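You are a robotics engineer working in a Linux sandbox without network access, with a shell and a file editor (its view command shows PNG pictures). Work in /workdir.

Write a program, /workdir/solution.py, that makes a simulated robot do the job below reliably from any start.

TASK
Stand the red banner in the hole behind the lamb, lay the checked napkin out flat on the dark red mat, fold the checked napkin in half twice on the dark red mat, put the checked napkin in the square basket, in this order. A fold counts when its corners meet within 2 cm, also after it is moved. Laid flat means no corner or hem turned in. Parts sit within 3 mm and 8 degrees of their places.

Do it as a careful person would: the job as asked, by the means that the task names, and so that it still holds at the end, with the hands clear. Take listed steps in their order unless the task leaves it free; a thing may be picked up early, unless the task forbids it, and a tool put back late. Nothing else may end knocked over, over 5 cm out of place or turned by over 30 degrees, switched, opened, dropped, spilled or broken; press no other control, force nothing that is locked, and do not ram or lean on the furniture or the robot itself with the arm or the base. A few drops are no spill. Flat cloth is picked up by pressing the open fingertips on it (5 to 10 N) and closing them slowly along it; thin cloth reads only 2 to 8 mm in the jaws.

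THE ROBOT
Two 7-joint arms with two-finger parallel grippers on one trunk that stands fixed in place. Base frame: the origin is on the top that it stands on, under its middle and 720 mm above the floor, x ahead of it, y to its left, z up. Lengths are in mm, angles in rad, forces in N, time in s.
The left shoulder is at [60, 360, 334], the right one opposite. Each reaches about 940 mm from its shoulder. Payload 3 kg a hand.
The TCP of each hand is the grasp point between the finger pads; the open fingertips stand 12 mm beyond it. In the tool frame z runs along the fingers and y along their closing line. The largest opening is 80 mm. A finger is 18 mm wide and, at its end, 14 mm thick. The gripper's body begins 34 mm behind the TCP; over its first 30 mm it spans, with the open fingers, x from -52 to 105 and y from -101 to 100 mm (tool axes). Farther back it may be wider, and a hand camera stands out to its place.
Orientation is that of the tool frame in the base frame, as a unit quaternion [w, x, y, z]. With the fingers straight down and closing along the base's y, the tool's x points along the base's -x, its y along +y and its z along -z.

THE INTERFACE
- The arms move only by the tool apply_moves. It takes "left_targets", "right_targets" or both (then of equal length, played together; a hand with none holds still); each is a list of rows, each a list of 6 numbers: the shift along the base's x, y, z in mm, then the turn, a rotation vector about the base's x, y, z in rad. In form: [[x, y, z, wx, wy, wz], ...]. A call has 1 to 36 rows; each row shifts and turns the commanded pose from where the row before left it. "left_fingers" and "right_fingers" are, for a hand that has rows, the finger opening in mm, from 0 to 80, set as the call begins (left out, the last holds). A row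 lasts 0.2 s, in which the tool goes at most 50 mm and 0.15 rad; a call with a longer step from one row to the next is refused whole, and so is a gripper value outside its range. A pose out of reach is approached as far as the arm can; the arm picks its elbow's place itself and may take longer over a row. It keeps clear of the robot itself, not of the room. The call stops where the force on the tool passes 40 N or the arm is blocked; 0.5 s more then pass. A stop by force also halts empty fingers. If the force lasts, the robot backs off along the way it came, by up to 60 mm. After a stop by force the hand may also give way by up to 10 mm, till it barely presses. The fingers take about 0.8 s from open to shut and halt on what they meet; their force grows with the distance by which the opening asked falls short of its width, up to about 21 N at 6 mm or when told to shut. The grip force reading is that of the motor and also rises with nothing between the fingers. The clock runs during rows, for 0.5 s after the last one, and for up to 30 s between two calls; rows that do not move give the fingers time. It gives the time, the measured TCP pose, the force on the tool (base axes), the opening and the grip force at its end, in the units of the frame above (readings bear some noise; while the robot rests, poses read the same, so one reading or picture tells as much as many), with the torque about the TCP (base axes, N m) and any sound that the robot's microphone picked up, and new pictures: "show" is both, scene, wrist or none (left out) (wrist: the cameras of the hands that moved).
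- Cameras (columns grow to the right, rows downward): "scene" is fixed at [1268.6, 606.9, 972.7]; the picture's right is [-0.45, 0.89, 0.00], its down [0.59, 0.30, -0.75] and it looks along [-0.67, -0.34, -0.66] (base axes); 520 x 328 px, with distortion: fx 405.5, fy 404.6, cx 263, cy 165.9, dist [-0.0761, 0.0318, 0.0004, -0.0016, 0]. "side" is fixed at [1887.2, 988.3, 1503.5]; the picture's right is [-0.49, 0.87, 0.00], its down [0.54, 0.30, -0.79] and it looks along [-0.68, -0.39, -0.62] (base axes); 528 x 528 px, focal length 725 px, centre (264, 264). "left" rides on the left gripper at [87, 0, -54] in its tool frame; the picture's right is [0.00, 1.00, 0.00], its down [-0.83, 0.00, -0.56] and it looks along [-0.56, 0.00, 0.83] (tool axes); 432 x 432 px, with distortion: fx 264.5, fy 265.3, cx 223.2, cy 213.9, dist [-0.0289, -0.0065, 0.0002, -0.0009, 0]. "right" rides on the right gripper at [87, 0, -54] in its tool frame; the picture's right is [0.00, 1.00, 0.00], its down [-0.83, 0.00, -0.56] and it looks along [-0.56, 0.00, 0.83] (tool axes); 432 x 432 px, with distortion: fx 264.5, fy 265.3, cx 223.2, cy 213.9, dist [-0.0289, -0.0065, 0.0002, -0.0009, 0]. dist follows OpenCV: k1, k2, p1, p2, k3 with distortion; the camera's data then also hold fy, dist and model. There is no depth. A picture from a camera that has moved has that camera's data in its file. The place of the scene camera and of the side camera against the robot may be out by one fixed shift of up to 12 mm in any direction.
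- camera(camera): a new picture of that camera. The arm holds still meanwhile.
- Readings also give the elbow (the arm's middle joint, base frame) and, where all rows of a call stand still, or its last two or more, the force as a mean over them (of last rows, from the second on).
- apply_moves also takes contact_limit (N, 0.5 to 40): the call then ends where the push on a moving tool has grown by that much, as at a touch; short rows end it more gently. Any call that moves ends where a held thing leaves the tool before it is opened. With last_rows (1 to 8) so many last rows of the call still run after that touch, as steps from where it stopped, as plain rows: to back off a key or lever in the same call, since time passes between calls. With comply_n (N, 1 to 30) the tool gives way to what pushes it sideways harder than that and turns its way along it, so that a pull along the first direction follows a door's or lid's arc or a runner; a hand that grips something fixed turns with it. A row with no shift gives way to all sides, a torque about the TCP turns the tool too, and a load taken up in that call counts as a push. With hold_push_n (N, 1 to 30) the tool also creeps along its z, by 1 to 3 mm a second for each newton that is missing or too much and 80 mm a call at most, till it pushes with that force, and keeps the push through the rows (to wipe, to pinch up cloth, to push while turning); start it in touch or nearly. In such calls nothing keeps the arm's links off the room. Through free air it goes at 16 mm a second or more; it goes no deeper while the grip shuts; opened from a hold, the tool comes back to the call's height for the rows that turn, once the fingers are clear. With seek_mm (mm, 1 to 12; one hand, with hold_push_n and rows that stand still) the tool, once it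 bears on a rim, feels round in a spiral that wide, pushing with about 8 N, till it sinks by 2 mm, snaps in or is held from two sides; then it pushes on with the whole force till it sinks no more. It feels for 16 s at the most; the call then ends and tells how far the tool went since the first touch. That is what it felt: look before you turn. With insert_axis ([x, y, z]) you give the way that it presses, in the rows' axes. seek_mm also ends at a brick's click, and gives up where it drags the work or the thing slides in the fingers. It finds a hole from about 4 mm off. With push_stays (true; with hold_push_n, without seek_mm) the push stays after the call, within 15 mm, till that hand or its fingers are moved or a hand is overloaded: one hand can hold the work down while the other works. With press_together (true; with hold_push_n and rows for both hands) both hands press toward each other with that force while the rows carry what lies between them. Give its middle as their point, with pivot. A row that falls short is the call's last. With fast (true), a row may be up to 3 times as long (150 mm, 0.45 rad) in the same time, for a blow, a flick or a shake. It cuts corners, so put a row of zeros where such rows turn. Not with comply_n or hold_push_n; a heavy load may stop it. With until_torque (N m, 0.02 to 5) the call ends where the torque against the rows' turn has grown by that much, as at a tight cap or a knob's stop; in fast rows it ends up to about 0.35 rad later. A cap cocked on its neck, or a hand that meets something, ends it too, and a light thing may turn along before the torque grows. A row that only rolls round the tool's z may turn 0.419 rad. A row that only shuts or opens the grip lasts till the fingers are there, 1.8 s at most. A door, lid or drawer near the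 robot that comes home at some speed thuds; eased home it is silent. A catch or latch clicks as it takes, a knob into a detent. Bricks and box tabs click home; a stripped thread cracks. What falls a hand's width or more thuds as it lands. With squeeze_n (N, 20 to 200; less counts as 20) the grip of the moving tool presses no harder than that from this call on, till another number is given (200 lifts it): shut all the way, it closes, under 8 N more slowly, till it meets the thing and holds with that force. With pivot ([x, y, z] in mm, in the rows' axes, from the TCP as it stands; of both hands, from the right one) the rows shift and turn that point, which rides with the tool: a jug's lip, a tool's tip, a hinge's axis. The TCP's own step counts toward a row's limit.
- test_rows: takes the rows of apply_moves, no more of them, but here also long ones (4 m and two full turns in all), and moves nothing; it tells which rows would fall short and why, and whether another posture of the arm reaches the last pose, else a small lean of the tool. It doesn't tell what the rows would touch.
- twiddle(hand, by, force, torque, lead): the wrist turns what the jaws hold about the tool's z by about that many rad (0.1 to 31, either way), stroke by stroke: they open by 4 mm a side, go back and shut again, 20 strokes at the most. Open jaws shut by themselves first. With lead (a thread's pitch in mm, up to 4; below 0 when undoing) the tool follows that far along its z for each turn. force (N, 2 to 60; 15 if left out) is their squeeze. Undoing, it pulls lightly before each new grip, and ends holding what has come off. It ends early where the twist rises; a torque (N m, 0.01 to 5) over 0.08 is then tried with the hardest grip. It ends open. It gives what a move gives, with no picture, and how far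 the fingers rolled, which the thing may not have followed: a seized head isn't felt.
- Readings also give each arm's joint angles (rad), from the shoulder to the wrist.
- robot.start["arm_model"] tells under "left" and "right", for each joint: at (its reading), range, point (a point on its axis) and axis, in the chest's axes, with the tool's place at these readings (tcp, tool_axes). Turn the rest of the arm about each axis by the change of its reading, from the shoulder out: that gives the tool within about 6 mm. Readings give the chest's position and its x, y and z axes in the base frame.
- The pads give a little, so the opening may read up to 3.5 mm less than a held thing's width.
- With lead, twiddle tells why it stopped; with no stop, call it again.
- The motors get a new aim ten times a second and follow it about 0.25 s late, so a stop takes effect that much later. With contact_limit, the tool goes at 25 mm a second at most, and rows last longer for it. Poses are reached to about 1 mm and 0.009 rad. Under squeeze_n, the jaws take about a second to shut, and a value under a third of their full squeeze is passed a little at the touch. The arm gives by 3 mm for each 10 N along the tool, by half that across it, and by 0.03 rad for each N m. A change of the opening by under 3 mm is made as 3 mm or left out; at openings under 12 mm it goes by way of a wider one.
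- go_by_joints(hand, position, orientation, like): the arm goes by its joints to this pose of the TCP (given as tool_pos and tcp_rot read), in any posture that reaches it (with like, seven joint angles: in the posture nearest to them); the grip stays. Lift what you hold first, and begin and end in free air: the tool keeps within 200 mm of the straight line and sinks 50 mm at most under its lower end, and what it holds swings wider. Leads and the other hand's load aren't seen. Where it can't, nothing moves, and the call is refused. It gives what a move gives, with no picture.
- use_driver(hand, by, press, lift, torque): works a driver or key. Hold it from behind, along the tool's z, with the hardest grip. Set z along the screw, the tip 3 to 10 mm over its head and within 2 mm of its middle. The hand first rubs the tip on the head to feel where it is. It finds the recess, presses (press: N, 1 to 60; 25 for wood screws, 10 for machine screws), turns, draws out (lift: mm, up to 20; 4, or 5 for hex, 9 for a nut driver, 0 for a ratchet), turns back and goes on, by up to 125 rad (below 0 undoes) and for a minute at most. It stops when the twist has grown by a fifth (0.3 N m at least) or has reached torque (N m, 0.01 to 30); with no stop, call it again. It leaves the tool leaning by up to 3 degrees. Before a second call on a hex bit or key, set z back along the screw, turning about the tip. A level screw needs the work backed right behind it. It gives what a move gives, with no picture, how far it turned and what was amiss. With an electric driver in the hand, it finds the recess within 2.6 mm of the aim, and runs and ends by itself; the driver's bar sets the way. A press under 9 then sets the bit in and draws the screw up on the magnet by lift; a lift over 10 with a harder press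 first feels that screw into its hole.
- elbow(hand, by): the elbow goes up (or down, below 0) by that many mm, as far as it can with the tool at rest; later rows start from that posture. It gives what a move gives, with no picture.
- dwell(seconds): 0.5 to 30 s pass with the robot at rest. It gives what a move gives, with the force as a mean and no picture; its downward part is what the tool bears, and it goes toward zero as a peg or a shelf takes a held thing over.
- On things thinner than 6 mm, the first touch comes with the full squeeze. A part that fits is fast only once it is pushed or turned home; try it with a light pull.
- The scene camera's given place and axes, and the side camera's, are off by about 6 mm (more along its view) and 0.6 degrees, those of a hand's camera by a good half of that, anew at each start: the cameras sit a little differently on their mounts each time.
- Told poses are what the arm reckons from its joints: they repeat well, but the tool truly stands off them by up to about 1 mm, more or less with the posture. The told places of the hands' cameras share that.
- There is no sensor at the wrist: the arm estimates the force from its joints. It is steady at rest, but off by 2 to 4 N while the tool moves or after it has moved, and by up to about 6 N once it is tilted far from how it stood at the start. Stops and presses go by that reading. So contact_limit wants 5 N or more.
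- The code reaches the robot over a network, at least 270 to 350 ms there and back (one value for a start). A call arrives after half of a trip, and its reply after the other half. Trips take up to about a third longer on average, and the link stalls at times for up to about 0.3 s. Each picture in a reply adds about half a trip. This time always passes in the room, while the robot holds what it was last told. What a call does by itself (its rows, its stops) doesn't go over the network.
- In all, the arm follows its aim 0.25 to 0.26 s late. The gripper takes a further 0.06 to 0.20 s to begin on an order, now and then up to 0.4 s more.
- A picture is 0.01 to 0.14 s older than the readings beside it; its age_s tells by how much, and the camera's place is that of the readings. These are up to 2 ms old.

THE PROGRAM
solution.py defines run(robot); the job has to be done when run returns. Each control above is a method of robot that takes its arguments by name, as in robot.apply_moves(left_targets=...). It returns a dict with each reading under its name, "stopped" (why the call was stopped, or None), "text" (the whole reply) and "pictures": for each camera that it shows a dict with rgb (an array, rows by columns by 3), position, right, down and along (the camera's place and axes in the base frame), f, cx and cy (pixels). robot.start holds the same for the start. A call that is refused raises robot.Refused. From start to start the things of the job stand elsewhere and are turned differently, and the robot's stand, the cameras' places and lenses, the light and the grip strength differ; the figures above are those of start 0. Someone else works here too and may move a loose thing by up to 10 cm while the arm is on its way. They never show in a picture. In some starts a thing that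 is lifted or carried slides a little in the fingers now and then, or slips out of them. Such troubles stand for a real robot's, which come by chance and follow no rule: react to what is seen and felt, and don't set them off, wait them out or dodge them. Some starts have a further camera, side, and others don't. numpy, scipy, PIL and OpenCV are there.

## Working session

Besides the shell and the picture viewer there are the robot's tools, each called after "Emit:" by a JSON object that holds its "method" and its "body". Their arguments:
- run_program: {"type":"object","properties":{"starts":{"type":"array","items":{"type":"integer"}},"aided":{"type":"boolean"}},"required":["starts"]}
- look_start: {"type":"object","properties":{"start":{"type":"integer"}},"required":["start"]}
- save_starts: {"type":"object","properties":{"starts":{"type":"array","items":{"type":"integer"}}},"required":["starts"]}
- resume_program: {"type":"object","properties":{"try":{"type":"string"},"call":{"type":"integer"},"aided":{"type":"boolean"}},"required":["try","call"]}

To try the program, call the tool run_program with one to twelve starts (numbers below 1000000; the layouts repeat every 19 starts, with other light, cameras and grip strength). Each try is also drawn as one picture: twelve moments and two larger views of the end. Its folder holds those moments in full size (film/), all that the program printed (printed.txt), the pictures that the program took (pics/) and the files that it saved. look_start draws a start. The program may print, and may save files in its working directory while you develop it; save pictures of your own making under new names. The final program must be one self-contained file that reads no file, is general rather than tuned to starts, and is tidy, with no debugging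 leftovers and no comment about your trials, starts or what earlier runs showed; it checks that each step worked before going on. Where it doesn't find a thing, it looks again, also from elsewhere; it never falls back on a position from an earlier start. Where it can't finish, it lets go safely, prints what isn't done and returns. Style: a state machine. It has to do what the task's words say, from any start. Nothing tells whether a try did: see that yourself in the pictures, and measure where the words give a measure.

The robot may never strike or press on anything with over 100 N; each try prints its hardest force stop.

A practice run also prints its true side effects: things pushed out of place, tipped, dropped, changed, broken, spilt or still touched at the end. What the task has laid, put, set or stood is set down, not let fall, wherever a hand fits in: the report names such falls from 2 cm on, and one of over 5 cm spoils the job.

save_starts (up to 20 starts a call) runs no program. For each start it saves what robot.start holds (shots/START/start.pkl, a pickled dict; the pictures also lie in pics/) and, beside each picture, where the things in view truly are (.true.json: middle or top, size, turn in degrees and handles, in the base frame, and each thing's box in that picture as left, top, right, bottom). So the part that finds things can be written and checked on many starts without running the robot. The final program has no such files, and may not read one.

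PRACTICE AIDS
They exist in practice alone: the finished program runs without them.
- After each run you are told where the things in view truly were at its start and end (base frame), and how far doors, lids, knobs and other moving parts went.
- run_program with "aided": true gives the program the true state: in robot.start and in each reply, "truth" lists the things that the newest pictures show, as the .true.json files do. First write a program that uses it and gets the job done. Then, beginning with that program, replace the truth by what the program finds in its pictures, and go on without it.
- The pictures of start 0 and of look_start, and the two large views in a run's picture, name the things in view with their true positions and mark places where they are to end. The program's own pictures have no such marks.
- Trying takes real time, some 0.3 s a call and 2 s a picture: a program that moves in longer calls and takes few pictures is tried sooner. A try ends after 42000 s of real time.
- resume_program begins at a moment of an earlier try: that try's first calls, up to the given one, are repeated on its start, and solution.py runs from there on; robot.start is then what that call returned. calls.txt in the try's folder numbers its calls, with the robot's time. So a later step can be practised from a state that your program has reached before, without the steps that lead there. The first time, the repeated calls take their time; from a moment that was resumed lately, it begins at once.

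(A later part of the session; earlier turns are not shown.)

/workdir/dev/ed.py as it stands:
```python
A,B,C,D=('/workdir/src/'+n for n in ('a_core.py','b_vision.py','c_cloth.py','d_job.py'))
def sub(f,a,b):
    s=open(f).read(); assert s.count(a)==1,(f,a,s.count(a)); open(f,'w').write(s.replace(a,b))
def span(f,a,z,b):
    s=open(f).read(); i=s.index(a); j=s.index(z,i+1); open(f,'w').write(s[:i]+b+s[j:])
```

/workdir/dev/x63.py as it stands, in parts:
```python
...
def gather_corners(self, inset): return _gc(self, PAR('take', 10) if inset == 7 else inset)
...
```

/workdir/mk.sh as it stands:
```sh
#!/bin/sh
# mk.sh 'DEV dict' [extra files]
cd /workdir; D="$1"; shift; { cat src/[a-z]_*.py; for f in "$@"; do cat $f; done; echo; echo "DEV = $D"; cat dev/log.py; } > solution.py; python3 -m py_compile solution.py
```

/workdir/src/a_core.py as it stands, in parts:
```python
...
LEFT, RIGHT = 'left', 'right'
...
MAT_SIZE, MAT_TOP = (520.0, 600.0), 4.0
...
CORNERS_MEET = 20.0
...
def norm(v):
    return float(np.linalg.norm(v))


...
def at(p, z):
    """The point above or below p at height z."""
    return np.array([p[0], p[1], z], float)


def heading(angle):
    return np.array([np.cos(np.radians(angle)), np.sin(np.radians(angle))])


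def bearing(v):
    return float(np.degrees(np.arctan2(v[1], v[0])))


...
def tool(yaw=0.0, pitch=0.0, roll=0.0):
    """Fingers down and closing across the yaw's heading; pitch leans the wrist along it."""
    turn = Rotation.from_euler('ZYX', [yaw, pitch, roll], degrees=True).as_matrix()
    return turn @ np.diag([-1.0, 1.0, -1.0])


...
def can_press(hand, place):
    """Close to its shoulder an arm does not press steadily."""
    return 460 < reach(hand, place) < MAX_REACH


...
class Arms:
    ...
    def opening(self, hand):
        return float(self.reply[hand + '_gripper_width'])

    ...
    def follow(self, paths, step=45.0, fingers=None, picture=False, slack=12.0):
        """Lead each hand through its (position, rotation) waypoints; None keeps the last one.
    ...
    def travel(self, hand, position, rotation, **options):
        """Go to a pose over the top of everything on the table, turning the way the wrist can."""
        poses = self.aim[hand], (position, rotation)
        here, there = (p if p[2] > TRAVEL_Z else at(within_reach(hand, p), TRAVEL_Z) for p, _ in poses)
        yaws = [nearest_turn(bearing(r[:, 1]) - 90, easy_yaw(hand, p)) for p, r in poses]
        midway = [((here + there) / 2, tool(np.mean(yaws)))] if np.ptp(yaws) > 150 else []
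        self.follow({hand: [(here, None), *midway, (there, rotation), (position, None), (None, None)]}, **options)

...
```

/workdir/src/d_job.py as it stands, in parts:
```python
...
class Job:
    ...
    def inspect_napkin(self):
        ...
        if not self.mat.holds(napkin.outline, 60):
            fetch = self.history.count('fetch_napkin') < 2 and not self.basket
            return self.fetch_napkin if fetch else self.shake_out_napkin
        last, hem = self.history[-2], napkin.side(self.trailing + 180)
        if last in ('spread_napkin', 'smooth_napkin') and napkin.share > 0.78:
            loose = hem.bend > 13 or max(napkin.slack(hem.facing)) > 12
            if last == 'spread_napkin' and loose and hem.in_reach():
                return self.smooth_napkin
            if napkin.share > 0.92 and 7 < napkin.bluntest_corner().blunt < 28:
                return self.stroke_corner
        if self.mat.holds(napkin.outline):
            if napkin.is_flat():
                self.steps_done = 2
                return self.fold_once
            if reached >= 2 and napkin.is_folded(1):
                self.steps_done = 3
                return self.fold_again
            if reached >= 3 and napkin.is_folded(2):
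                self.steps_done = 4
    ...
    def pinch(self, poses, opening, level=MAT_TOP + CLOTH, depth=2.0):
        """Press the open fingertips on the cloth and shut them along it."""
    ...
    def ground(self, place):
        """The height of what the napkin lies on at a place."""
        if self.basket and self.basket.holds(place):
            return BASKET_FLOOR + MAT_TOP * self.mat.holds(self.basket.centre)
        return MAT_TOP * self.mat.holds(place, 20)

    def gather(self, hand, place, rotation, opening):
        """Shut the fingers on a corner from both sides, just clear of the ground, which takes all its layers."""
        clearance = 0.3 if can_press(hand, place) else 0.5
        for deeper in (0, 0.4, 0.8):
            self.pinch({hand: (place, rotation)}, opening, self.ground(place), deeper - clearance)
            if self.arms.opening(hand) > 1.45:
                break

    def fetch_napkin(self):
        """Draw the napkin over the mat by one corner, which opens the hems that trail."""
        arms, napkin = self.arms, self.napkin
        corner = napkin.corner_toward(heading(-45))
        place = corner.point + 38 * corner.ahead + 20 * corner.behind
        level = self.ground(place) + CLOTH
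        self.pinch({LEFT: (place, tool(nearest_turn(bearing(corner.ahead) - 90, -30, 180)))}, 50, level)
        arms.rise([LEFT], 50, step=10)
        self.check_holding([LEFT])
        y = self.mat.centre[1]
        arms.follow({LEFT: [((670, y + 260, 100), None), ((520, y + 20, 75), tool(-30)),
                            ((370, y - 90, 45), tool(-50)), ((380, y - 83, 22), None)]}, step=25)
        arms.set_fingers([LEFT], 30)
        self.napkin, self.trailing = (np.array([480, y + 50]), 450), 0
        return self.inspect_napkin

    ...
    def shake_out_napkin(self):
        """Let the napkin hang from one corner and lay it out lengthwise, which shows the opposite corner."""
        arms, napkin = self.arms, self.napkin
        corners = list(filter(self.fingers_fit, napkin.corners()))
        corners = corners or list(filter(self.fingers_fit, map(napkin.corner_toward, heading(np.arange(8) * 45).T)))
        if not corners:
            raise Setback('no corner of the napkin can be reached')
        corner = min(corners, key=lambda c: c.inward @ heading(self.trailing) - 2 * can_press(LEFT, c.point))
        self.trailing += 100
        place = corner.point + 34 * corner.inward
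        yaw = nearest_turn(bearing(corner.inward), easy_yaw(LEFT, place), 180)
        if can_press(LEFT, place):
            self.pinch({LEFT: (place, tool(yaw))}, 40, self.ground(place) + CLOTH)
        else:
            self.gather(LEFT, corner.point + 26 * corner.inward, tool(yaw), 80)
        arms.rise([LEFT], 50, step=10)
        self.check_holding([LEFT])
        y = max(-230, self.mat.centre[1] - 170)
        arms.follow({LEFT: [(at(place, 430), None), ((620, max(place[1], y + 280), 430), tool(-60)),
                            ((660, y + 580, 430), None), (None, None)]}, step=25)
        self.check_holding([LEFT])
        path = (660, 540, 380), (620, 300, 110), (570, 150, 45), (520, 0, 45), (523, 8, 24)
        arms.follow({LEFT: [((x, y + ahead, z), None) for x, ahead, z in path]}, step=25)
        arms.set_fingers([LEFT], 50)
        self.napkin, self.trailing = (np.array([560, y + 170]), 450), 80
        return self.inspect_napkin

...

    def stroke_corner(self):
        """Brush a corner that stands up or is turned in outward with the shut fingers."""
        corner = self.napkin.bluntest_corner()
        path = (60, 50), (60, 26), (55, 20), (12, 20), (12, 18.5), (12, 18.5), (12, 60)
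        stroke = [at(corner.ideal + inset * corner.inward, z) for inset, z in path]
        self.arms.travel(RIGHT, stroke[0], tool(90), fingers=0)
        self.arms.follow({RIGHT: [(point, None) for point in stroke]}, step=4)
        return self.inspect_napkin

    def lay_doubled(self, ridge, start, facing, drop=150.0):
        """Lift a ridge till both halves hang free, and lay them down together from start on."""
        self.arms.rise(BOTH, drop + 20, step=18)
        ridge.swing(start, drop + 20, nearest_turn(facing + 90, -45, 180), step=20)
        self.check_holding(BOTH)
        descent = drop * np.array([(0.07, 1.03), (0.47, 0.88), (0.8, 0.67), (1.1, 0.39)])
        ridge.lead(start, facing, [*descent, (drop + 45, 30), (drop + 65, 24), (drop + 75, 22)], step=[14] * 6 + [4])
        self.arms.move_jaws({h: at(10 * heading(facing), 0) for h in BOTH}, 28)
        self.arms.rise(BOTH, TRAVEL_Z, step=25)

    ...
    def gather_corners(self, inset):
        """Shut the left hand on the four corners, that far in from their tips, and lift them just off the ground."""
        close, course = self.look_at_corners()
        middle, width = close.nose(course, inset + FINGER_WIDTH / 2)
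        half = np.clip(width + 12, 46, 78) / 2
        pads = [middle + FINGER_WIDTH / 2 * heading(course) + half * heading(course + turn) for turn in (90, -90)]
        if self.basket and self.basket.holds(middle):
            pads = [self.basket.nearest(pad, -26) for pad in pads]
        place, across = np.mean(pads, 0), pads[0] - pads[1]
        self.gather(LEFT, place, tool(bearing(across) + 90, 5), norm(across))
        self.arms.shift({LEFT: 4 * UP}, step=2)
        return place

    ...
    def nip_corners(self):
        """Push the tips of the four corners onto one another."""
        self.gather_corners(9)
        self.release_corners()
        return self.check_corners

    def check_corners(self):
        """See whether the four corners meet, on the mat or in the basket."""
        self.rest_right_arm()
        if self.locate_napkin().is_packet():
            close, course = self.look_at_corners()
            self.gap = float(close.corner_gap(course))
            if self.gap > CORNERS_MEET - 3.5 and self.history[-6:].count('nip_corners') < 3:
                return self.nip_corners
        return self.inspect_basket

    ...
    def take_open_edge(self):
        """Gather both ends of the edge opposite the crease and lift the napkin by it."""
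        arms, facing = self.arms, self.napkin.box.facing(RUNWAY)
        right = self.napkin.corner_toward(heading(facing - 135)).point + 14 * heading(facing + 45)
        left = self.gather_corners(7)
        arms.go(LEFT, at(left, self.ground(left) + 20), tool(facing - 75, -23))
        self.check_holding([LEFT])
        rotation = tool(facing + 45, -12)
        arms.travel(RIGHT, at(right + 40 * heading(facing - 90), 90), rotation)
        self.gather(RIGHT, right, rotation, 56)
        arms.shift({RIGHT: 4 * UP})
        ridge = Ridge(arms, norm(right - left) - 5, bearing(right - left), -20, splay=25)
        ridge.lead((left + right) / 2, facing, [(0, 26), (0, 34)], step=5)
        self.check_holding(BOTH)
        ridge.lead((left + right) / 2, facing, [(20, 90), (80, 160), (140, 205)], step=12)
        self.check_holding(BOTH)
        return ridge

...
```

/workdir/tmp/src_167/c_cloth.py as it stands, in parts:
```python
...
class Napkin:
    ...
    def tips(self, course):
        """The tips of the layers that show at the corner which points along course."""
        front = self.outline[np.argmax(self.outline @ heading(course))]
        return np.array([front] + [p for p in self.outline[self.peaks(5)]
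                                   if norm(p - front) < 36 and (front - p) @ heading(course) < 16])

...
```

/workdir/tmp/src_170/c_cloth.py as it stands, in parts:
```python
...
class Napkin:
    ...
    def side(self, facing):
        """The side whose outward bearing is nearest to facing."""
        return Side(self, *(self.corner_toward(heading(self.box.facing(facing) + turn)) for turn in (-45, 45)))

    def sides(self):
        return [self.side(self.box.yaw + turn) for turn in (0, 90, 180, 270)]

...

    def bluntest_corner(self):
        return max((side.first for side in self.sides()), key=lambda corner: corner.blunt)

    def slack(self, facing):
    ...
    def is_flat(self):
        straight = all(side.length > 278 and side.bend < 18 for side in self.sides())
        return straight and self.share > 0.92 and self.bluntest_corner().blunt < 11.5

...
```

View /workdir/tmp/m.png

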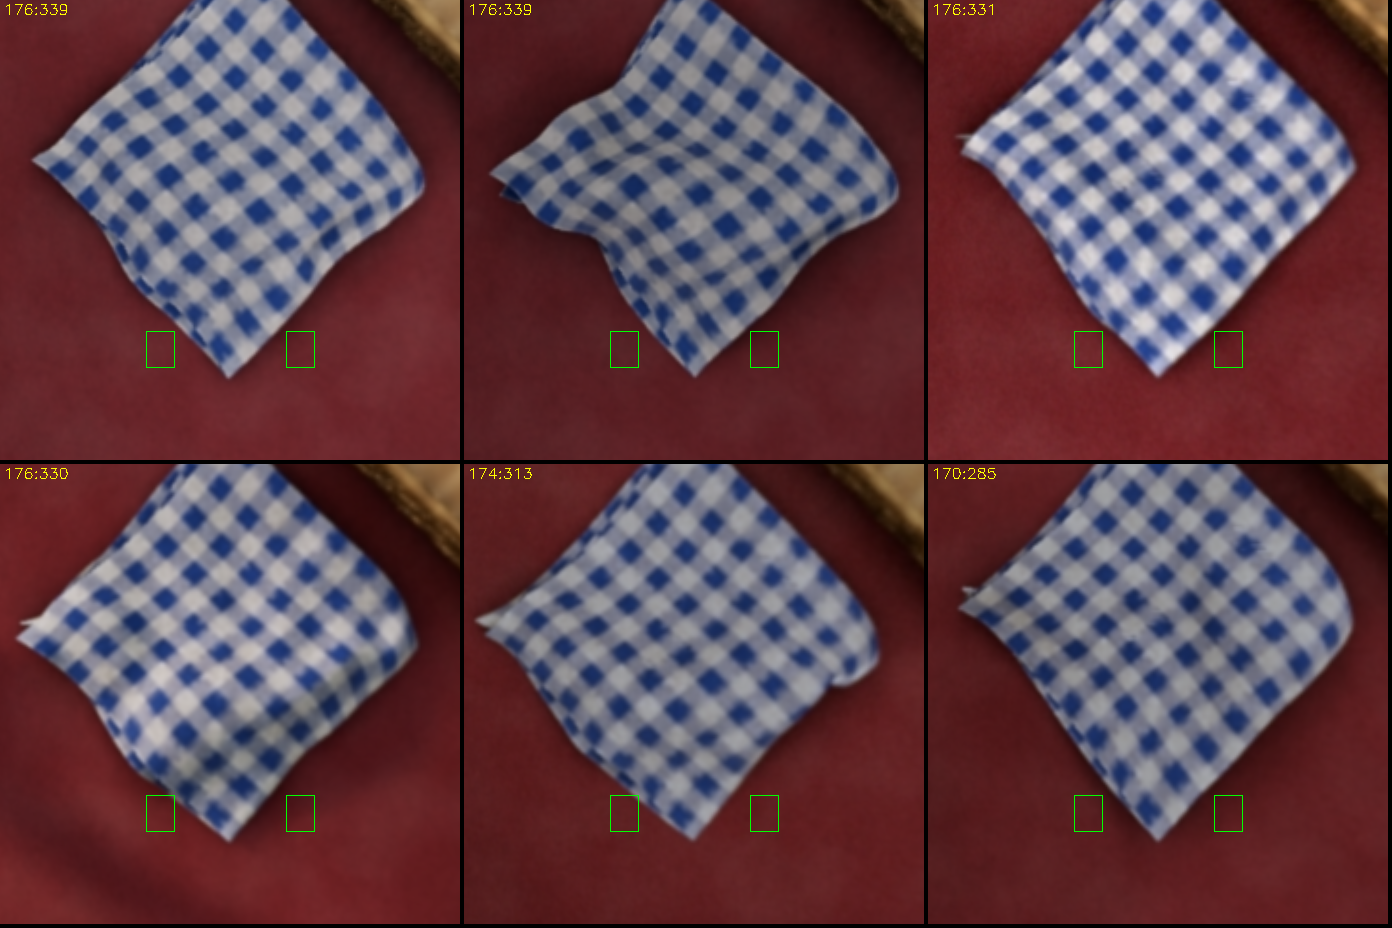

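```bash
cd /workdir; cp -r src tmp/src_174; cat > dev/e44.py <<'E'
from ed import *
span(D,"    def gather(self, hand","    def fetch_napkin",'''    def gather(self, hand, place, inward, pitch, opening):
        """Shut the fingers on a corner from both sides, just clear of the ground, which takes all its layers."""
        level = self.ground(place)
        clearance = 1.0 if level > MAT_TOP else 0.3 if can_press(hand, place) else 0.5
        for attempt in range(3):
            pose = place + 5 * attempt * heading(inward), tool(inward, pitch)
            self.pinch({hand: pose}, min(opening + 8 * attempt, 80), level, 0.4 * attempt - clearance)
            if self.arms.opening(hand) > 1.45:
                break

''')
sub(D,"corner.point + 26 * corner.inward, tool(yaw), 80)","corner.point + 26 * corner.inward, yaw, 0, 80)")
sub(D,"half = np.clip(width + 12, 46, 78) / 2","half = np.clip(width + 12, 30 + 2 * inset, 78) / 2")
sub(D,"self.gather(LEFT, place, tool(bearing(across) + 90, 5), norm(across))","self.gather(LEFT, place, bearing(across) + 90, 5, norm(across))")
sub(D,'''        rotation = tool(facing + 45, -12)
        arms.travel(RIGHT, at(right + 40 * heading(facing - 90), 90), rotation)
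        self.gather(RIGHT, right, rotation, 56)
''','''        arms.travel(RIGHT, at(right + 40 * heading(facing - 90), 90), tool(facing + 45, -12))
        self.gather(RIGHT, right, facing + 45, -12, 56)
''')
sub(D,"left = self.gather_corners(7)","left = self.gather_corners(9.5)")
sub(D,'''        """Push the tips of the four corners onto one another."""
        self.gather_corners(9)''','''        """Push the four corners onto one another; once that has been done, only their very tips."""
        self.gather_corners(3 if self.history[-2] == 'check_corners' else 9)''')
sub(D,'''            if self.gap > CORNERS_MEET - 3.5 and self.history[-6:].count('nip_corners') < 3:''',
'''            loose = self.gap > CORNERS_MEET / 2 or self.history[-2] == 'lay_in_basket'
            if loose and self.history[-6:].count('nip_corners') < 3:''')
sub(D,'''            if napkin.share > 0.92 and 7 < napkin.bluntest_corner().blunt < 28:
                return self.stroke_corner
''','''            if napkin.share > 0.92 and napkin.bluntness() < 28:
                return self.stroke_corners
''')
span(D,"    def stroke_corner(","    def lay_doubled",'''    def stroke_corners(self):
        """Brush flat, with the shut fingers, the corner that is to end on top and any that looks turned in."""
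        path = (60, 50), (60, 26), (55, 20), (12, 20), (12, 18.5), (12, 18.5), (12, 60)
        for corner in (side.first for side in self.napkin.sides()):
            if corner.blunt > 7 or corner.inward @ heading(-45) > 0.7:
                stroke = [at(corner.ideal + inset * corner.inward, z) for inset, z in path]
                self.arms.travel(RIGHT, stroke[0], tool(90), fingers=0)
                self.arms.follow({RIGHT: [(point, None) for point in stroke]}, step=4)
        return self.inspect_napkin

''')
sub(C,'''    def bluntest_corner(self):
        return max((side.first for side in self.sides()), key=lambda corner: corner.blunt)
''','''    def bluntness(self):
        return max(side.first.blunt for side in self.sides())
''')
sub(C,"self.bluntest_corner().blunt < 11.5","self.bluntness() < 11.5")
E
cd dev; PYTHONPATH=. python3 e44.py; cd ..; grep -n "roll" src/*.py; ./mk.sh "{'stop':{'shake_out_napkin':1,'open_napkin':1,'spread_napkin':3,'lay_in_basket':3}}"
```

```text
src/a_core.py:94:def tool(yaw=0.0, pitch=0.0, roll=0.0):
src/a_core.py:96:    turn = Rotation.from_euler('ZYX', [yaw, pitch, roll], degrees=True).as_matrix()
src/c_cloth.py:50:        ahead, behind = (np.roll(self.outline, shift, 0) - self.outline for shift in (-20, 20))
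src/c_cloth.py:72:        return np.roll(self.outline, -first.index, 0)[:count]
```

Emit:
{"method": "run_program", "body": {"starts": [333,339,341,282,342,343,344,345,346,347,348,349], "aided": true}}

```text
start 333: the program ran to its end; ended at 492 s after 164 calls; force stops 0; side effects: none; picture: runs/177_start333/film.png
truly, at the start (base frame, mm): plaster lamb middle [241.0, 214.0, 40.0], turned 162.0 degrees; easter banner middle [447.0, 212.0, 73.0], turned -98.0 degrees; checked napkin middle [599.0, 322.0, 11.0], its own corners [[504.0, 440.0, 1.0], [507.0, 224.0, 1.0], [690.0, 192.0, 1.0], [683.0, 427.0, 1.0]], 48% lying open; dark red mat top [405.0, -152.0, 4.0], turned -91.0 degrees; square basket top [361.0, 413.0, 5.0], turned -90.0 degrees; square basket middle [361.0, 413.0, 15.0], turned -90.0 degrees; dark red mat middle [405.0, -152.0, 2.0], turned -91.0 degrees; banner block middle [451.0, 239.0, 12.0], turned -98.0 degrees
truly, at the end (base frame, mm): plaster lamb middle [241.0, 214.0, 40.0], turned 162.0 degrees; easter banner middle [304.0, 181.0, 71.0], turned -44.0 degrees; checked napkin middle [352.0, 398.0, 16.0], its own corners [[288.0, 338.0, 6.0], [290.0, 326.0, 9.0], [290.0, 329.0, 9.0], [293.0, 331.0, 6.0]], 23% lying open; dark red mat top [405.0, -152.0, 4.0], turned -91.0 degrees; square basket top [361.0, 411.0, 5.0], turned -90.0 degrees; small t-shirt middle [369.0, -584.0, 52.0], its own corners (two of the hem, then the upper outer ends) [[479.0, -559.0, 55.0], [476.0, -634.0, 49.0], [397.0, -651.0, 51.0], [400.0, -521.0, 52.0]], the middle of its top edge [480.0, -582.0, 51.0], 29% lying open; folded t-shirt middle [376.0, -582.0, 31.0], turned -89.0 degrees; banner block middle [450.0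, 239.0, 12.0], turned -98.0 degrees; folded t-shirt middle [387.0, -589.0, 10.0], turned -91.0 degrees; square basket middle [361.0, 411.0, 15.0], turned -90.0 degrees
stroke_corners: the right hand fell short of its aim
The job is done.
seek plan [0.48] fetc [0.71] spre [1.00] stro [1.00] fold [0.52/6,11] fold Ur [0.27/25(-8,-16,0)(-15,-18,0)(-12,-22,1)] nip_ [0.26/13 g11] nip_ [0.25/12 g8] brin lay_ [0.24/15 g10] nip_ [0.24/12 g2] Ul [0.24/12] retu Ul [0.23/13(-7,-5,0)(-9,-2,3)(-12,-2,3)] t=492 real 730

start 339: the program ran to its end; ended at 480 s after 154 calls; force stops 0; side effects: none; picture: runs/177_start339/film.png
truly, at the start (base frame, mm): plaster lamb middle [229.0, 228.0, 40.0], turned -163.0 degrees; easter banner middle [341.0, 224.0, 73.0], turned -95.0 degrees; checked napkin middle [599.0, 322.0, 11.0], its own corners [[504.0, 440.0, 1.0], [507.0, 224.0, 1.0], [690.0, 192.0, 1.0], [683.0, 427.0, 1.0]], 48% lying open; dark red mat top [404.0, -149.0, 4.0], turned -91.0 degrees; square basket top [361.0, 413.0, 5.0], turned -90.0 degrees; square basket middle [361.0, 413.0, 15.0], turned -90.0 degrees; white egg middle [546.0, 742.0, 71.0], turned 0.0 degrees; white egg middle [494.0, 794.0, 71.0], turned 0.0 degrees; dark red mat middle [404.0, -149.0, 2.0], turned -91.0 degrees; dye bowl middle [290.0, 750.0, 80.0], turned 0.0 degrees; banner block middle [343.0, 251.0, 12.0], turned -95.0 degrees
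truly, at the end (base frame, mm): plaster lamb middle [229.0, 228.0, 40.0], turned -163.0 degrees; easter banner middle [294.0, 227.0, 71.0], turned -31.0 degrees; checked napkin middle [352.0, 399.0, 16.0], its own corners [[283.0, 335.0, 13.0], [295.0, 325.0, 6.0], [294.0, 335.0, 7.0], [296.0, 336.0, 6.0]], 23% lying open; dark red mat top [404.0, -149.0, 4.0], turned -91.0 degrees; square basket top [361.0, 412.0, 5.0], turned -90.0 degrees; small t-shirt middle [369.0, -584.0, 52.0], its own corners (two of the hem, then the upper outer ends) [[479.0, -559.0, 55.0], [476.0, -634.0, 49.0], [397.0, -651.0, 51.0], [400.0, -521.0, 52.0]], the middle of its top edge [480.0, -582.0, 51.0], 29% lying open; folded t-shirt middle [376.0, -582.0, 31.0], turned -89.0 degrees; folded t-shirt middle [387.0, -589.0, 10.0], turned -91.0 degrees; banner block middle [343.0, 251.0, 12.0], turned -94.0 degrees; square basket middle [361.0, 412.0, 15.0], turned -90.0 degrees
stroke_corners: the right hand fell short of its aim
The job is done.
seek plan Ul [0.48] fetc [0.74] spre [1.00] stro [1.00] fold [0.53/7,9] fold [0.27/25(-7,-8,0)(-14,-21,0)(-8,-20,2)] nip_ [0.26/13 g9] brin lay_ Ur [0.23/15 g10] nip_ [0.23/14 g5] [0.23/14] retu [0.23/17(1,-13,-7)(0,-11,-6)(-10,-12,-7)] t=480 real 741

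start 341: the program ran to its end; ended at 479 s after 154 calls; force stops 0; side effects: none; picture: runs/177_start341/film.png
truly, at the start (base frame, mm): plaster lamb middle [271.0, 226.0, 40.0], turned 153.0 degrees; easter banner middle [408.0, 218.0, 73.0], turned -81.0 degrees; checked napkin middle [599.0, 322.0, 11.0], its own corners [[504.0, 440.0, 1.0], [507.0, 224.0, 1.0], [690.0, 192.0, 1.0], [683.0, 427.0, 1.0]], 48% lying open; dark red mat top [406.0, -148.0, 4.0], turned -91.0 degrees; square basket top [361.0, 413.0, 5.0], turned -90.0 degrees; square basket middle [361.0, 413.0, 15.0], turned -90.0 degrees; dye bowl middle [290.0, 750.0, 80.0], turned 0.0 degrees; white egg middle [546.0, 742.0, 71.0], turned 0.0 degrees; white egg middle [494.0, 794.0, 71.0], turned 0.0 degrees; banner block middle [404.0, 245.0, 12.0], turned -81.0 degrees; boiled egg tray middle [520.0, 820.0, 50.0], turned 90.0 degrees; dark red mat middle [406.0, -148.0, 2.0], turned -91.0 degrees; white egg middle [546.0, 846.0, 71.0], turned 0.0 degrees
truly, at the end (base frame, mm): plaster lamb middle [271.0, 226.0, 40.0], turned 153.0 degrees; easter banner middle [333.0, 191.0, 71.0], turned -32.0 degrees; checked napkin middle [367.0, 394.0, 16.0], its own corners [[300.0, 343.0, 6.0], [299.0, 331.0, 7.0], [302.0, 338.0, 6.0], [301.0, 339.0, 6.0]], 23% lying open; dark red mat top [406.0, -148.0, 4.0], turned -91.0 degrees; square basket top [363.0, 412.0, 5.0], turned -90.0 degrees; small t-shirt middle [369.0, -584.0, 52.0], its own corners (two of the hem, then the upper outer ends) [[479.0, -559.0, 55.0], [476.0, -634.0, 49.0], [397.0, -651.0, 51.0], [400.0, -521.0, 52.0]], the middle of its top edge [480.0, -582.0, 51.0], 29% lying open; folded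 t-shirt middle [376.0, -582.0, 31.0], turned -89.0 degrees; banner block middle [405.0, 245.0, 12.0], turned -82.0 degrees; folded t-shirt middle [387.0, -589.0, 10.0], turned -91.0 degrees; square basket middle [363.0, 412.0, 15.0], turned -90.0 degrees
stroke_corners: the right hand fell short of its aim
The job is done.
seek plan [0.48] fetc [0.74] spre Ul [1.00] stro [1.00] fold [0.52/8,8] fold [0.27/23(-7,-8,0)(-16,-17,0)(-9,-15,3)] nip_ [0.25/9 g7] brin lay_ Ur [0.23/17 g8] nip_ [0.23/12 g7] [0.23/12] retu [0.23/12(-4,-1,0)(-5,-2,0)(-12,1,1)] t=479 real 740

start 282: the program ran to its end; ended at 550 s after 183 calls; force stops 0; side effects: none; picture: runs/177_start282/film.png
truly, at the start (base frame, mm): plaster lamb middle [229.0, 228.0, 40.0], turned -163.0 degrees; easter banner middle [341.0, 224.0, 73.0], turned -95.0 degrees; checked napkin middle [599.0, 322.0, 11.0], its own corners [[504.0, 440.0, 1.0], [507.0, 224.0, 1.0], [690.0, 192.0, 1.0], [683.0, 427.0, 1.0]], 48% lying open; dark red mat top [404.0, -149.0, 4.0], turned -91.0 degrees; square basket top [361.0, 413.0, 5.0], turned -90.0 degrees; square basket middle [361.0, 413.0, 15.0], turned -90.0 degrees; white egg middle [546.0, 742.0, 71.0], turned 0.0 degrees; dark red mat middle [404.0, -149.0, 2.0], turned -91.0 degrees; white egg middle [494.0, 794.0, 71.0], turned 0.0 degrees; dye bowl middle [290.0, 750.0, 80.0], turned 0.0 degrees; banner block middle [343.0, 251.0, 12.0], turned -95.0 degrees; boiled egg tray middle [520.0, 820.0, 50.0], turned 90.0 degrees
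truly, at the end (base frame, mm): plaster lamb middle [229.0, 228.0, 40.0], turned -163.0 degrees; easter banner middle [294.0, 227.0, 71.0], turned -31.0 degrees; checked napkin middle [362.0, 399.0, 15.0], its own corners [[291.0, 338.0, 9.0], [301.0, 327.0, 6.0], [302.0, 334.0, 6.0], [303.0, 340.0, 6.0]], 24% lying open; dark red mat top [404.0, -149.0, 4.0], turned -91.0 degrees; square basket top [361.0, 413.0, 5.0], turned -90.0 degrees; small t-shirt middle [369.0, -584.0, 52.0], its own corners (two of the hem, then the upper outer ends) [[479.0, -559.0, 55.0], [476.0, -634.0, 49.0], [397.0, -651.0, 51.0], [400.0, -521.0, 52.0]], the middle of its top edge [480.0, -582.0, 51.0], 29% lying open; folded t-shirt middle [376.0, -582.0, 31.0], turned -89.0 degrees; folded t-shirt middle [387.0, -589.0, 10.0], turned -91.0 degrees; banner block middle [343.0, 251.0, 12.0], turned -94.0 degrees; square basket middle [361.0, 413.0, 15.0], turned -90.0 degrees
stroke_corners: the right hand fell short of its aim
return_basket: stopped in row 7 (left hand): the held thing left the tool
return_basket: stopped in row 10 (left hand): the held thing left the tool
The job is done.
seek plan Ul [0.48] fetc [0.75] spre [1.00] stro [1.00] fold [0.53/6,9] fold [0.27/21(-6,-18,0)(-11,-18,0)(-5,-21,4)] nip_ [0.26/14 g13] nip_ [0.26/10 g9] brin lay_ [0.23/11 g5] nip_ Ur [0.23/12 g3] Ul [0.23/12] retu [0.24/14(4,-11,-4)(-2,-8,-4)(-10,-7,-3)] retu [0.25/16(3,-11,-4)(-4,-11,-4)(-11,-11,-4)] retu [0.24/15(2,-12,-3)(-4,-11,-3)(-11,-10,-3)] t=550 real 787

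start 342: the program ran to its end; ended at 556 s after 180 calls; force stops 0; side effects: none; picture: runs/177_start342/film.png
truly, at the start (base frame, mm): plaster lamb middle [226.0, 230.0, 40.0], turned 152.0 degrees; easter banner middle [435.0, 214.0, 73.0], turned -84.0 degrees; checked napkin middle [599.0, 322.0, 11.0], its own corners [[504.0, 440.0, 1.0], [507.0, 224.0, 1.0], [690.0, 192.0, 1.0], [683.0, 427.0, 1.0]], 48% lying open; dark red mat top [447.0, -151.0, 4.0], turned -90.0 degrees; square basket top [361.0, 413.0, 5.0], turned -90.0 degrees; square basket middle [361.0, 413.0, 15.0], turned -90.0 degrees; dark red mat middle [447.0, -151.0, 2.0], turned -90.0 degrees; banner block middle [432.0, 241.0, 12.0], turned -84.0 degrees; white egg middle [546.0, 742.0, 71.0], turned 0.0 degrees; dye bowl middle [290.0, 750.0, 80.0], turned 0.0 degrees; white egg middle [494.0, 794.0, 71.0], turned 0.0 degrees
truly, at the end (base frame, mm): plaster lamb middle [226.0, 230.0, 40.0], turned 152.0 degrees; easter banner middle [288.0, 194.0, 71.0], turned -35.0 degrees; checked napkin middle [359.0, 405.0, 14.0], its own corners [[297.0, 340.0, 13.0], [296.0, 331.0, 15.0], [300.0, 336.0, 12.0], [301.0, 335.0, 7.0]], 25% lying open; dark red mat top [447.0, -151.0, 4.0], turned -90.0 degrees; square basket top [361.0, 409.0, 5.0], turned -89.0 degrees; small t-shirt middle [369.0, -584.0, 52.0], its own corners (two of the hem, then the upper outer ends) [[479.0, -559.0, 55.0], [476.0, -634.0, 49.0], [397.0, -651.0, 51.0], [400.0, -521.0, 52.0]], the middle of its top edge [480.0, -582.0, 51.0], 29% lying open; folded t-shirt middle [376.0, -582.0, 31.0], turned -89.0 degrees; banner block middle [432.0, 241.0, 12.0], turned -84.0 degrees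; folded t-shirt middle [387.0, -589.0, 10.0], turned -91.0 degrees; square basket middle [361.0, 409.0, 15.0], turned -89.0 degrees; dark red mat middle [447.0, -151.0, 2.0], turned -90.0 degrees
The job is done.
seek plan [0.48] fetc [0.75] spre [1.00] smoo [1.00] stro [1.00] fold [0.52/8,11] fold Ur [0.28/24(-4,-7,0)(-11,-21,5)(-4,-21,12)] nip_ [0.28/15 g14] nip_ [0.28/14 g11] nip_ [0.28/13 g10] brin lay_ [0.25/12 g5] nip_ [0.25/11 g3] Ul [0.25/11] retu Ul [0.25/10(-5,-4,-6)(-4,-3,-1)(-9,1,2)] t=556 real 785

start 343: the program ran to its end; ended at 505 s after 160 calls; force stops 0; side effects: none; picture: runs/177_start343/film.png
truly, at the start (base frame, mm): plaster lamb middle [292.0, 217.0, 40.0], turned 162.0 degrees; easter banner middle [437.0, 200.0, 73.0], turned -83.0 degrees; checked napkin middle [599.0, 322.0, 11.0], its own corners [[504.0, 440.0, 1.0], [507.0, 224.0, 1.0], [690.0, 192.0, 1.0], [683.0, 427.0, 1.0]], 48% lying open; dark red mat top [414.0, -150.0, 4.0], turned -90.0 degrees; square basket top [361.0, 413.0, 5.0], turned -90.0 degrees; square basket middle [361.0, 413.0, 15.0], turned -90.0 degrees; white egg middle [546.0, 742.0, 71.0], turned 0.0 degrees; banner block middle [433.0, 227.0, 12.0], turned -83.0 degrees; dark red mat middle [414.0, -150.0, 2.0], turned -90.0 degrees; white egg middle [494.0, 794.0, 71.0], turned 0.0 degrees; dye bowl middle [290.0, 750.0, 80.0], turned 0.0 degrees
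truly, at the end (base frame, mm): plaster lamb middle [292.0, 217.0, 40.0], turned 162.0 degrees; easter banner middle [358.0, 189.0, 71.0], turned -31.0 degrees; checked napkin middle [356.0, 400.0, 15.0], its own corners [[293.0, 335.0, 11.0], [289.0, 334.0, 6.0], [300.0, 330.0, 13.0], [301.0, 337.0, 6.0]], 24% lying open; dark red mat top [414.0, -150.0, 4.0], turned -90.0 degrees; square basket top [360.0, 414.0, 5.0], turned -90.0 degrees; small t-shirt middle [369.0, -584.0, 52.0], its own corners (two of the hem, then the upper outer ends) [[479.0, -559.0, 55.0], [476.0, -634.0, 49.0], [397.0, -651.0, 51.0], [400.0, -521.0, 52.0]], the middle of its top edge [480.0, -582.0, 51.0], 29% lying open; folded t-shirt middle [376.0, -582.0, 31.0], turned -89.0 degrees; banner block middle [433.0, 226.0, 12.0], turned -83.0 degrees; folded t-shirt middle [387.0, -589.0, 10.0], turned -91.0 degrees; square basket middle [360.0, 414.0, 15.0], turned -90.0 degrees
stroke_corners: the right hand fell short of its aim
The job is done.
seek plan [0.48] fetc [0.74] spre [1.00] stro [1.00] fold [0.52/6,10] fold [0.27/19(-8,-12,1)(-12,-15,2)(-1,-11,2)] nip_ [0.26/14 g11] nip_ [0.25/13 g9] brin lay_ Ur [0.23/13 g2] nip_ [0.24/12 g1] [0.24/12] retu [0.24/14(2,-8,-5)(-5,-7,2)(-1,4,-5)] t=505 real 770

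start 344: the program ran to its end; ended at 488 s after 152 calls; force stops 0; side effects: none; picture: runs/177_start344/film.png
truly, at the start (base frame, mm): plaster lamb middle [277.0, 204.0, 40.0], turned -178.0 degrees; easter banner middle [411.0, 214.0, 73.0], turned -78.0 degrees; checked napkin middle [599.0, 322.0, 11.0], its own corners [[504.0, 440.0, 1.0], [507.0, 224.0, 1.0], [690.0, 192.0, 1.0], [683.0, 427.0, 1.0]], 48% lying open; dark red mat top [414.0, -145.0, 4.0], turned -89.0 degrees; square basket top [361.0, 413.0, 5.0], turned -90.0 degrees; square basket middle [361.0, 413.0, 15.0], turned -90.0 degrees; dark red mat middle [414.0, -145.0, 2.0], turned -89.0 degrees; white egg middle [546.0, 742.0, 71.0], turned 0.0 degrees; banner block middle [406.0, 241.0, 12.0], turned -78.0 degrees; white egg middle [494.0, 794.0, 71.0], turned 0.0 degrees; dye bowl middle [290.0, 750.0, 80.0], turned 0.0 degrees; boiled egg tray middle [520.0, 820.0, 50.0], turned 90.0 degrees; white egg middle [546.0, 846.0, 71.0], turned 0.0 degrees
truly, at the end (base frame, mm): plaster lamb middle [277.0, 205.0, 40.0], turned -177.0 degrees; easter banner middle [346.0, 193.0, 71.0], turned -28.0 degrees; checked napkin middle [349.0, 406.0, 14.0], its own corners [[290.0, 338.0, 10.0], [286.0, 325.0, 23.0], [306.0, 322.0, 14.0], [302.0, 331.0, 6.0]], 25% lying open; dark red mat top [414.0, -145.0, 4.0], turned -89.0 degrees; square basket top [360.0, 414.0, 5.0], turned -90.0 degrees; small t-shirt middle [369.0, -584.0, 52.0], its own corners (two of the hem, then the upper outer ends) [[479.0, -559.0, 55.0], [476.0, -634.0, 49.0], [397.0, -651.0, 51.0], [400.0, -521.0, 52.0]], the middle of its top edge [480.0, -582.0, 51.0], 29% lying open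; folded t-shirt middle [376.0, -582.0, 31.0], turned -89.0 degrees; banner block middle [406.0, 239.0, 12.0], turned -79.0 degrees; folded t-shirt middle [387.0, -589.0, 10.0], turned -91.0 degrees; square basket middle [360.0, 414.0, 15.0], turned -90.0 degrees
stroke_corners: the right hand fell short of its aim
The job is done.
seek plan [0.48] fetc [0.74] spre [0.99] stro [0.99] fold [0.52/4,11] fold [0.27/21(-6,-11,0)(-10,-18,1)(-8,-18,2)] nip_ [0.25/10 g7] brin lay_ Ur [0.25/21 g9] nip_ [0.25/25 g6] [0.25/25] retu [0.25/24(-7,-12,-4)(-16,-16,4)(-13,4,13)] t=488 real 760

start 345: the program ran to its end; ended at 518 s after 171 calls; force stops 0; side effects: none; picture: runs/177_start345/film.png
truly, at the start (base frame, mm): plaster lamb middle [225.0, 224.0, 40.0], turned 161.0 degrees; easter banner middle [430.0, 217.0, 73.0], turned -98.0 degrees; checked napkin middle [599.0, 322.0, 11.0], its own corners [[504.0, 440.0, 1.0], [507.0, 224.0, 1.0], [690.0, 192.0, 1.0], [683.0, 427.0, 1.0]], 48% lying open; dark red mat top [419.0, -157.0, 4.0], turned -89.0 degrees; square basket top [361.0, 413.0, 5.0], turned -90.0 degrees; square basket middle [361.0, 413.0, 15.0], turned -90.0 degrees; dark red mat middle [419.0, -157.0, 2.0], turned -89.0 degrees; banner block middle [433.0, 244.0, 12.0], turned -98.0 degrees; white egg middle [546.0, 742.0, 71.0], turned 0.0 degrees; dye bowl middle [290.0, 750.0, 80.0], turned 0.0 degrees
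truly, at the end (base frame, mm): plaster lamb middle [225.0, 224.0, 40.0], turned 161.0 degrees; easter banner middle [286.0, 190.0, 71.0], turned -45.0 degrees; checked napkin middle [354.0, 397.0, 17.0], its own corners [[288.0, 337.0, 9.0], [295.0, 332.0, 6.0], [294.0, 336.0, 6.0], [298.0, 339.0, 6.0]], 22% lying open; dark red mat top [419.0, -157.0, 4.0], turned -89.0 degrees; square basket top [360.0, 416.0, 5.0], turned -90.0 degrees; small t-shirt middle [369.0, -584.0, 52.0], its own corners (two of the hem, then the upper outer ends) [[479.0, -559.0, 55.0], [476.0, -634.0, 49.0], [397.0, -651.0, 51.0], [400.0, -521.0, 52.0]], the middle of its top edge [480.0, -582.0, 51.0], 29% lying open; folded t-shirt middle [376.0, -582.0, 31.0], turned -89.0 degrees; banner block middle [433.0, 243.0, 12.0], turned -98.0 degrees; folded t-shirt middle [387.0, -589.0, 10.0], turned -91.0 degrees; square basket middle [360.0, 416.0, 15.0], turned -90.0 degrees
stroke_corners: the right hand fell short of its aim
The job is done.
seek plan [0.48] fetc [0.74] spre [1.00] stro [1.00] fold [0.51/7,11] fold Ur [0.27/29(-9,-19,0)(-15,-21,0)(-10,-27,3)] nip_ [0.26/16 g14] nip_ [0.26/14 g13] nip_ [0.26/12 g11] brin lay_ [0.22/13 g5] nip_ Ul [0.22/10 g3] [0.22/10] retu [0.22/11(2,-10,-3)(-1,-6,-3)(-5,-7,-3)] t=518 real 769

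start 346: the program ran to its end; ended at 482 s after 151 calls; force stops 0; side effects: none; picture: runs/177_start346/film.png
truly, at the start (base frame, mm): plaster lamb middle [275.0, 246.0, 40.0], turned 169.0 degrees; easter banner middle [432.0, 209.0, 73.0], turned -103.0 degrees; checked napkin middle [599.0, 322.0, 11.0], its own corners [[504.0, 440.0, 1.0], [507.0, 224.0, 1.0], [690.0, 192.0, 1.0], [683.0, 427.0, 1.0]], 48% lying open; dark red mat top [438.0, -153.0, 4.0], turned -91.0 degrees; square basket top [361.0, 413.0, 5.0], turned -90.0 degrees; banner block middle [438.0, 236.0, 12.0], turned -103.0 degrees; dark red mat middle [438.0, -153.0, 2.0], turned -91.0 degrees; square basket middle [361.0, 413.0, 15.0], turned -90.0 degrees; white egg middle [546.0, 742.0, 71.0], turned 0.0 degrees
truly, at the end (base frame, mm): plaster lamb middle [275.0, 246.0, 40.0], turned 169.0 degrees; easter banner middle [344.0, 227.0, 71.0], turned -24.0 degrees; checked napkin middle [347.0, 403.0, 12.0], its own corners [[283.0, 337.0, 6.0], [281.0, 332.0, 23.0], [279.0, 334.0, 24.0], [289.0, 330.0, 6.0]], 25% lying open; dark red mat top [438.0, -153.0, 4.0], turned -91.0 degrees; square basket top [360.0, 410.0, 5.0], turned -90.0 degrees; small t-shirt middle [369.0, -584.0, 52.0], its own corners (two of the hem, then the upper outer ends) [[479.0, -559.0, 55.0], [476.0, -634.0, 49.0], [397.0, -651.0, 51.0], [400.0, -521.0, 52.0]], the middle of its top edge [480.0, -582.0, 51.0], 29% lying open; folded t-shirt middle [376.0, -582.0, 31.0], turned -89.0 degrees; banner block middle [438.0, 235.0, 12.0], turned -103.0 degrees; folded t-shirt middle [387.0, -589.0, 10.0], turned -91.0 degrees; square basket middle [360.0, 410.0, 15.0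], turned -90.0 degrees
stroke_corners: the right hand fell short of its aim
The job is done.
seek plan [0.48] fetc [0.75] spre [1.00] stro [1.00] fold [0.52/6,9] fold Ur [0.27/27(-11,-15,0)(-19,-18,2)(-12,-23,4)] nip_ [0.26/12 g9] brin lay_ [0.25/16 g6] nip_ [0.26/22 g7] [0.26/22] retu [0.25/21(-7,-6,0)(-3,4,18)(-5,2,17)] t=482 real 759

start 347: the program ran to its end; ended at 513 s after 160 calls; force stops 0; side effects: none; picture: runs/177_start347/film.png
truly, at the start (base frame, mm): plaster lamb middle [269.0, 225.0, 40.0], turned 163.0 degrees; easter banner middle [439.0, 226.0, 73.0], turned -88.0 degrees; checked napkin middle [599.0, 322.0, 11.0], its own corners [[504.0, 440.0, 1.0], [507.0, 224.0, 1.0], [690.0, 192.0, 1.0], [683.0, 427.0, 1.0]], 48% lying open; dark red mat top [398.0, -149.0, 4.0], turned -90.0 degrees; square basket top [361.0, 413.0, 5.0], turned -90.0 degrees; dark red mat middle [398.0, -149.0, 2.0], turned -90.0 degrees; square basket middle [361.0, 413.0, 15.0], turned -90.0 degrees; dye bowl middle [290.0, 750.0, 80.0], turned 0.0 degrees; white egg middle [546.0, 742.0, 71.0], turned 0.0 degrees; white egg middle [494.0, 794.0, 71.0], turned 0.0 degrees; banner block middle [438.0, 254.0, 12.0], turned -88.0 degrees; boiled egg tray middle [520.0, 820.0, 50.0], turned 90.0 degrees; white egg middle [546.0, 846.0, 71.0], turned 0.0 degrees
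truly, at the end (base frame, mm): plaster lamb middle [268.0, 225.0, 40.0], turned 163.0 degrees; easter banner middle [332.0, 195.0, 71.0], turned -41.0 degrees; checked napkin middle [357.0, 390.0, 16.0], its own corners [[293.0, 338.0, 7.0], [289.0, 328.0, 6.0], [292.0, 335.0, 6.0], [295.0, 338.0, 6.0]], 23% lying open; dark red mat top [398.0, -149.0, 4.0], turned -90.0 degrees; square basket top [362.0, 411.0, 5.0], turned -91.0 degrees; small t-shirt middle [369.0, -584.0, 52.0], its own corners (two of the hem, then the upper outer ends) [[479.0, -559.0, 55.0], [476.0, -634.0, 49.0], [397.0, -651.0, 51.0], [400.0, -521.0, 52.0]], the middle of its top edge [480.0, -582.0, 51.0], 29% lying open; folded t-shirt middle [376.0, -582.0, 31.0], turned -89.0 degrees; banner block middle [437.0, 252.0, 12.0], turned -86.0 degrees; folded t-shirt middle [387.0, -589.0, 10.0], turned -91.0 degrees; square basket middle [362.0, 411.0, 15.0], turned -91.0 degrees
stroke_corners: the right hand fell short of its aim
The job is done.
seek plan [0.48] fetc [0.73] spre [0.98] smoo [1.00] stro [1.00] fold [0.53/4,11] fold [0.27/29(-11,-19,0)(-15,-25,0)(-11,-22,2)] nip_ [0.26/12 g9] brin lay_ Ur [0.24/12 g7] nip_ [0.24/10 g4] [0.24/10] retu [0.23/12(0,-2,-1)(-3,1,-1)(-10,4,-1)] t=512 real 786

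start 348: the program ran to its end; ended at 530 s after 167 calls; force stops 0; side effects: none; picture: runs/177_start348/film.png
truly, at the start (base frame, mm): plaster lamb middle [268.0, 437.0, 40.0], turned 177.0 degrees; easter banner middle [476.0, 413.0, 73.0], turned -57.0 degrees; checked napkin middle [599.0, 522.0, 11.0], its own corners [[504.0, 640.0, 1.0], [507.0, 424.0, 1.0], [690.0, 392.0, 1.0], [683.0, 627.0, 1.0]], 48% lying open; dark red mat top [394.0, 46.0, 4.0], turned -91.0 degrees; square basket top [361.0, 613.0, 5.0], turned -90.0 degrees; dark red mat middle [394.0, 46.0, 2.0], turned -91.0 degrees; banner block middle [462.0, 436.0, 12.0], turned -57.0 degrees; square basket middle [361.0, 613.0, 15.0], turned -90.0 degrees
truly, at the end (base frame, mm): plaster lamb middle [268.0, 437.0, 40.0], turned 176.0 degrees; easter banner middle [340.0, 441.0, 71.0], turned 16.0 degrees; checked napkin middle [359.0, 596.0, 16.0], its own corners [[290.0, 539.0, 8.0], [298.0, 530.0, 7.0], [300.0, 539.0, 7.0], [300.0, 540.0, 6.0]], 23% lying open; dark red mat top [394.0, 46.0, 4.0], turned -91.0 degrees; square basket top [361.0, 612.0, 5.0], turned -90.0 degrees; small t-shirt middle [369.0, -384.0, 52.0], its own corners (two of the hem, then the upper outer ends) [[479.0, -361.0, 55.0], [476.0, -435.0, 49.0], [397.0, -451.0, 51.0], [400.0, -322.0, 52.0]], the middle of its top edge [480.0, -382.0, 49.0], 28% lying open; folded t-shirt middle [376.0, -382.0, 31.0], turned -89.0 degrees; folded t-shirt middle [387.0, -389.0, 10.0], turned -91.0 degrees; banner block middle [462.0, 435.0, 12.0], turned -57.0 degrees; dark red mat middle [394.0, 46.0, 2.0], turned -91.0 degrees
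stroke_corners: the right hand fell short of its aim
bring_basket: stopped in row 18 (left hand): the held thing left the tool
The job is done.
seek plan [0.48] fetc [0.74] spre [1.00] stro [1.00] fold [0.52/6,9] fold Ul [0.28/21(-6,-11,0)(-9,-19,1)(-5,-18,3)] nip_ [0.26/10 g9] brin [0.26/10 g9] brin lay_ Ur [0.23/14 g7] nip_ Ul [0.23/11 g3] [0.23/11] retu [0.23/12(1,-10,-2)(0,-10,-1)(-9,-8,-1)] t=530 real 853

start 349: the program ran to its end; ended at 476 s after 153 calls; force stops 0; side effects: none; picture: runs/177_start349/film.png
truly, at the start (base frame, mm): plaster lamb middle [273.0, 198.0, 40.0], turned 173.0 degrees; easter banner middle [403.0, 216.0, 73.0], turned -95.0 degrees; checked napkin middle [599.0, 322.0, 11.0], its own corners [[504.0, 440.0, 1.0], [507.0, 224.0, 1.0], [690.0, 192.0, 1.0], [683.0, 427.0, 1.0]], 48% lying open; dark red mat top [402.0, -154.0, 4.0], turned -90.0 degrees; square basket top [361.0, 413.0, 5.0], turned -90.0 degrees; dark red mat middle [402.0, -154.0, 2.0], turned -90.0 degrees; square basket middle [361.0, 413.0, 15.0], turned -90.0 degrees; white egg middle [546.0, 742.0, 71.0], turned 0.0 degrees; white egg middle [494.0, 794.0, 71.0], turned 0.0 degrees; banner block middle [405.0, 243.0, 12.0], turned -95.0 degrees; dye bowl middle [290.0, 750.0, 80.0], turned 0.0 degrees
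truly, at the end (base frame, mm): plaster lamb middle [273.0, 199.0, 40.0], turned 174.0 degrees; easter banner middle [339.0, 177.0, 71.0], turned -37.0 degrees; checked napkin middle [355.0, 403.0, 14.0], its own corners [[285.0, 343.0, 14.0], [286.0, 330.0, 18.0], [288.0, 334.0, 11.0], [294.0, 342.0, 6.0]], 24% lying open; dark red mat top [402.0, -154.0, 4.0], turned -90.0 degrees; square basket top [361.0, 410.0, 5.0], turned -90.0 degrees; small t-shirt middle [369.0, -584.0, 52.0], its own corners (two of the hem, then the upper outer ends) [[479.0, -559.0, 55.0], [476.0, -634.0, 49.0], [397.0, -651.0, 51.0], [400.0, -521.0, 52.0]], the middle of its top edge [480.0, -582.0, 51.0], 29% lying open; folded t-shirt middle [376.0, -582.0, 31.0], turned -89.0 degrees; banner block middle [405.0, 244.0, 12.0], turned -95.0 degrees; folded t-shirt middle [387.0, -589.0, 10.0], turned -91.0 degrees; square basket middle [361.0, 410.0, 15.0], turned -90.0 degrees
stroke_corners: the right hand fell short of its aim
The job is done.
seek plan [0.48] fetc [0.75] spre [1.00] stro [1.00] fold [0.52/7,11] fold [0.27/17(-7,-16,0)(-13,-11,1)(-7,-14,3)] nip_ [0.26/12 g6] brin lay_ Ur [0.24/18 g6] nip_ [0.24/19 g5] [0.24/19] retu [0.24/19(-1,-9,-8)(-9,-3,-3)(-13,-1,4)] t=476 real 734
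```

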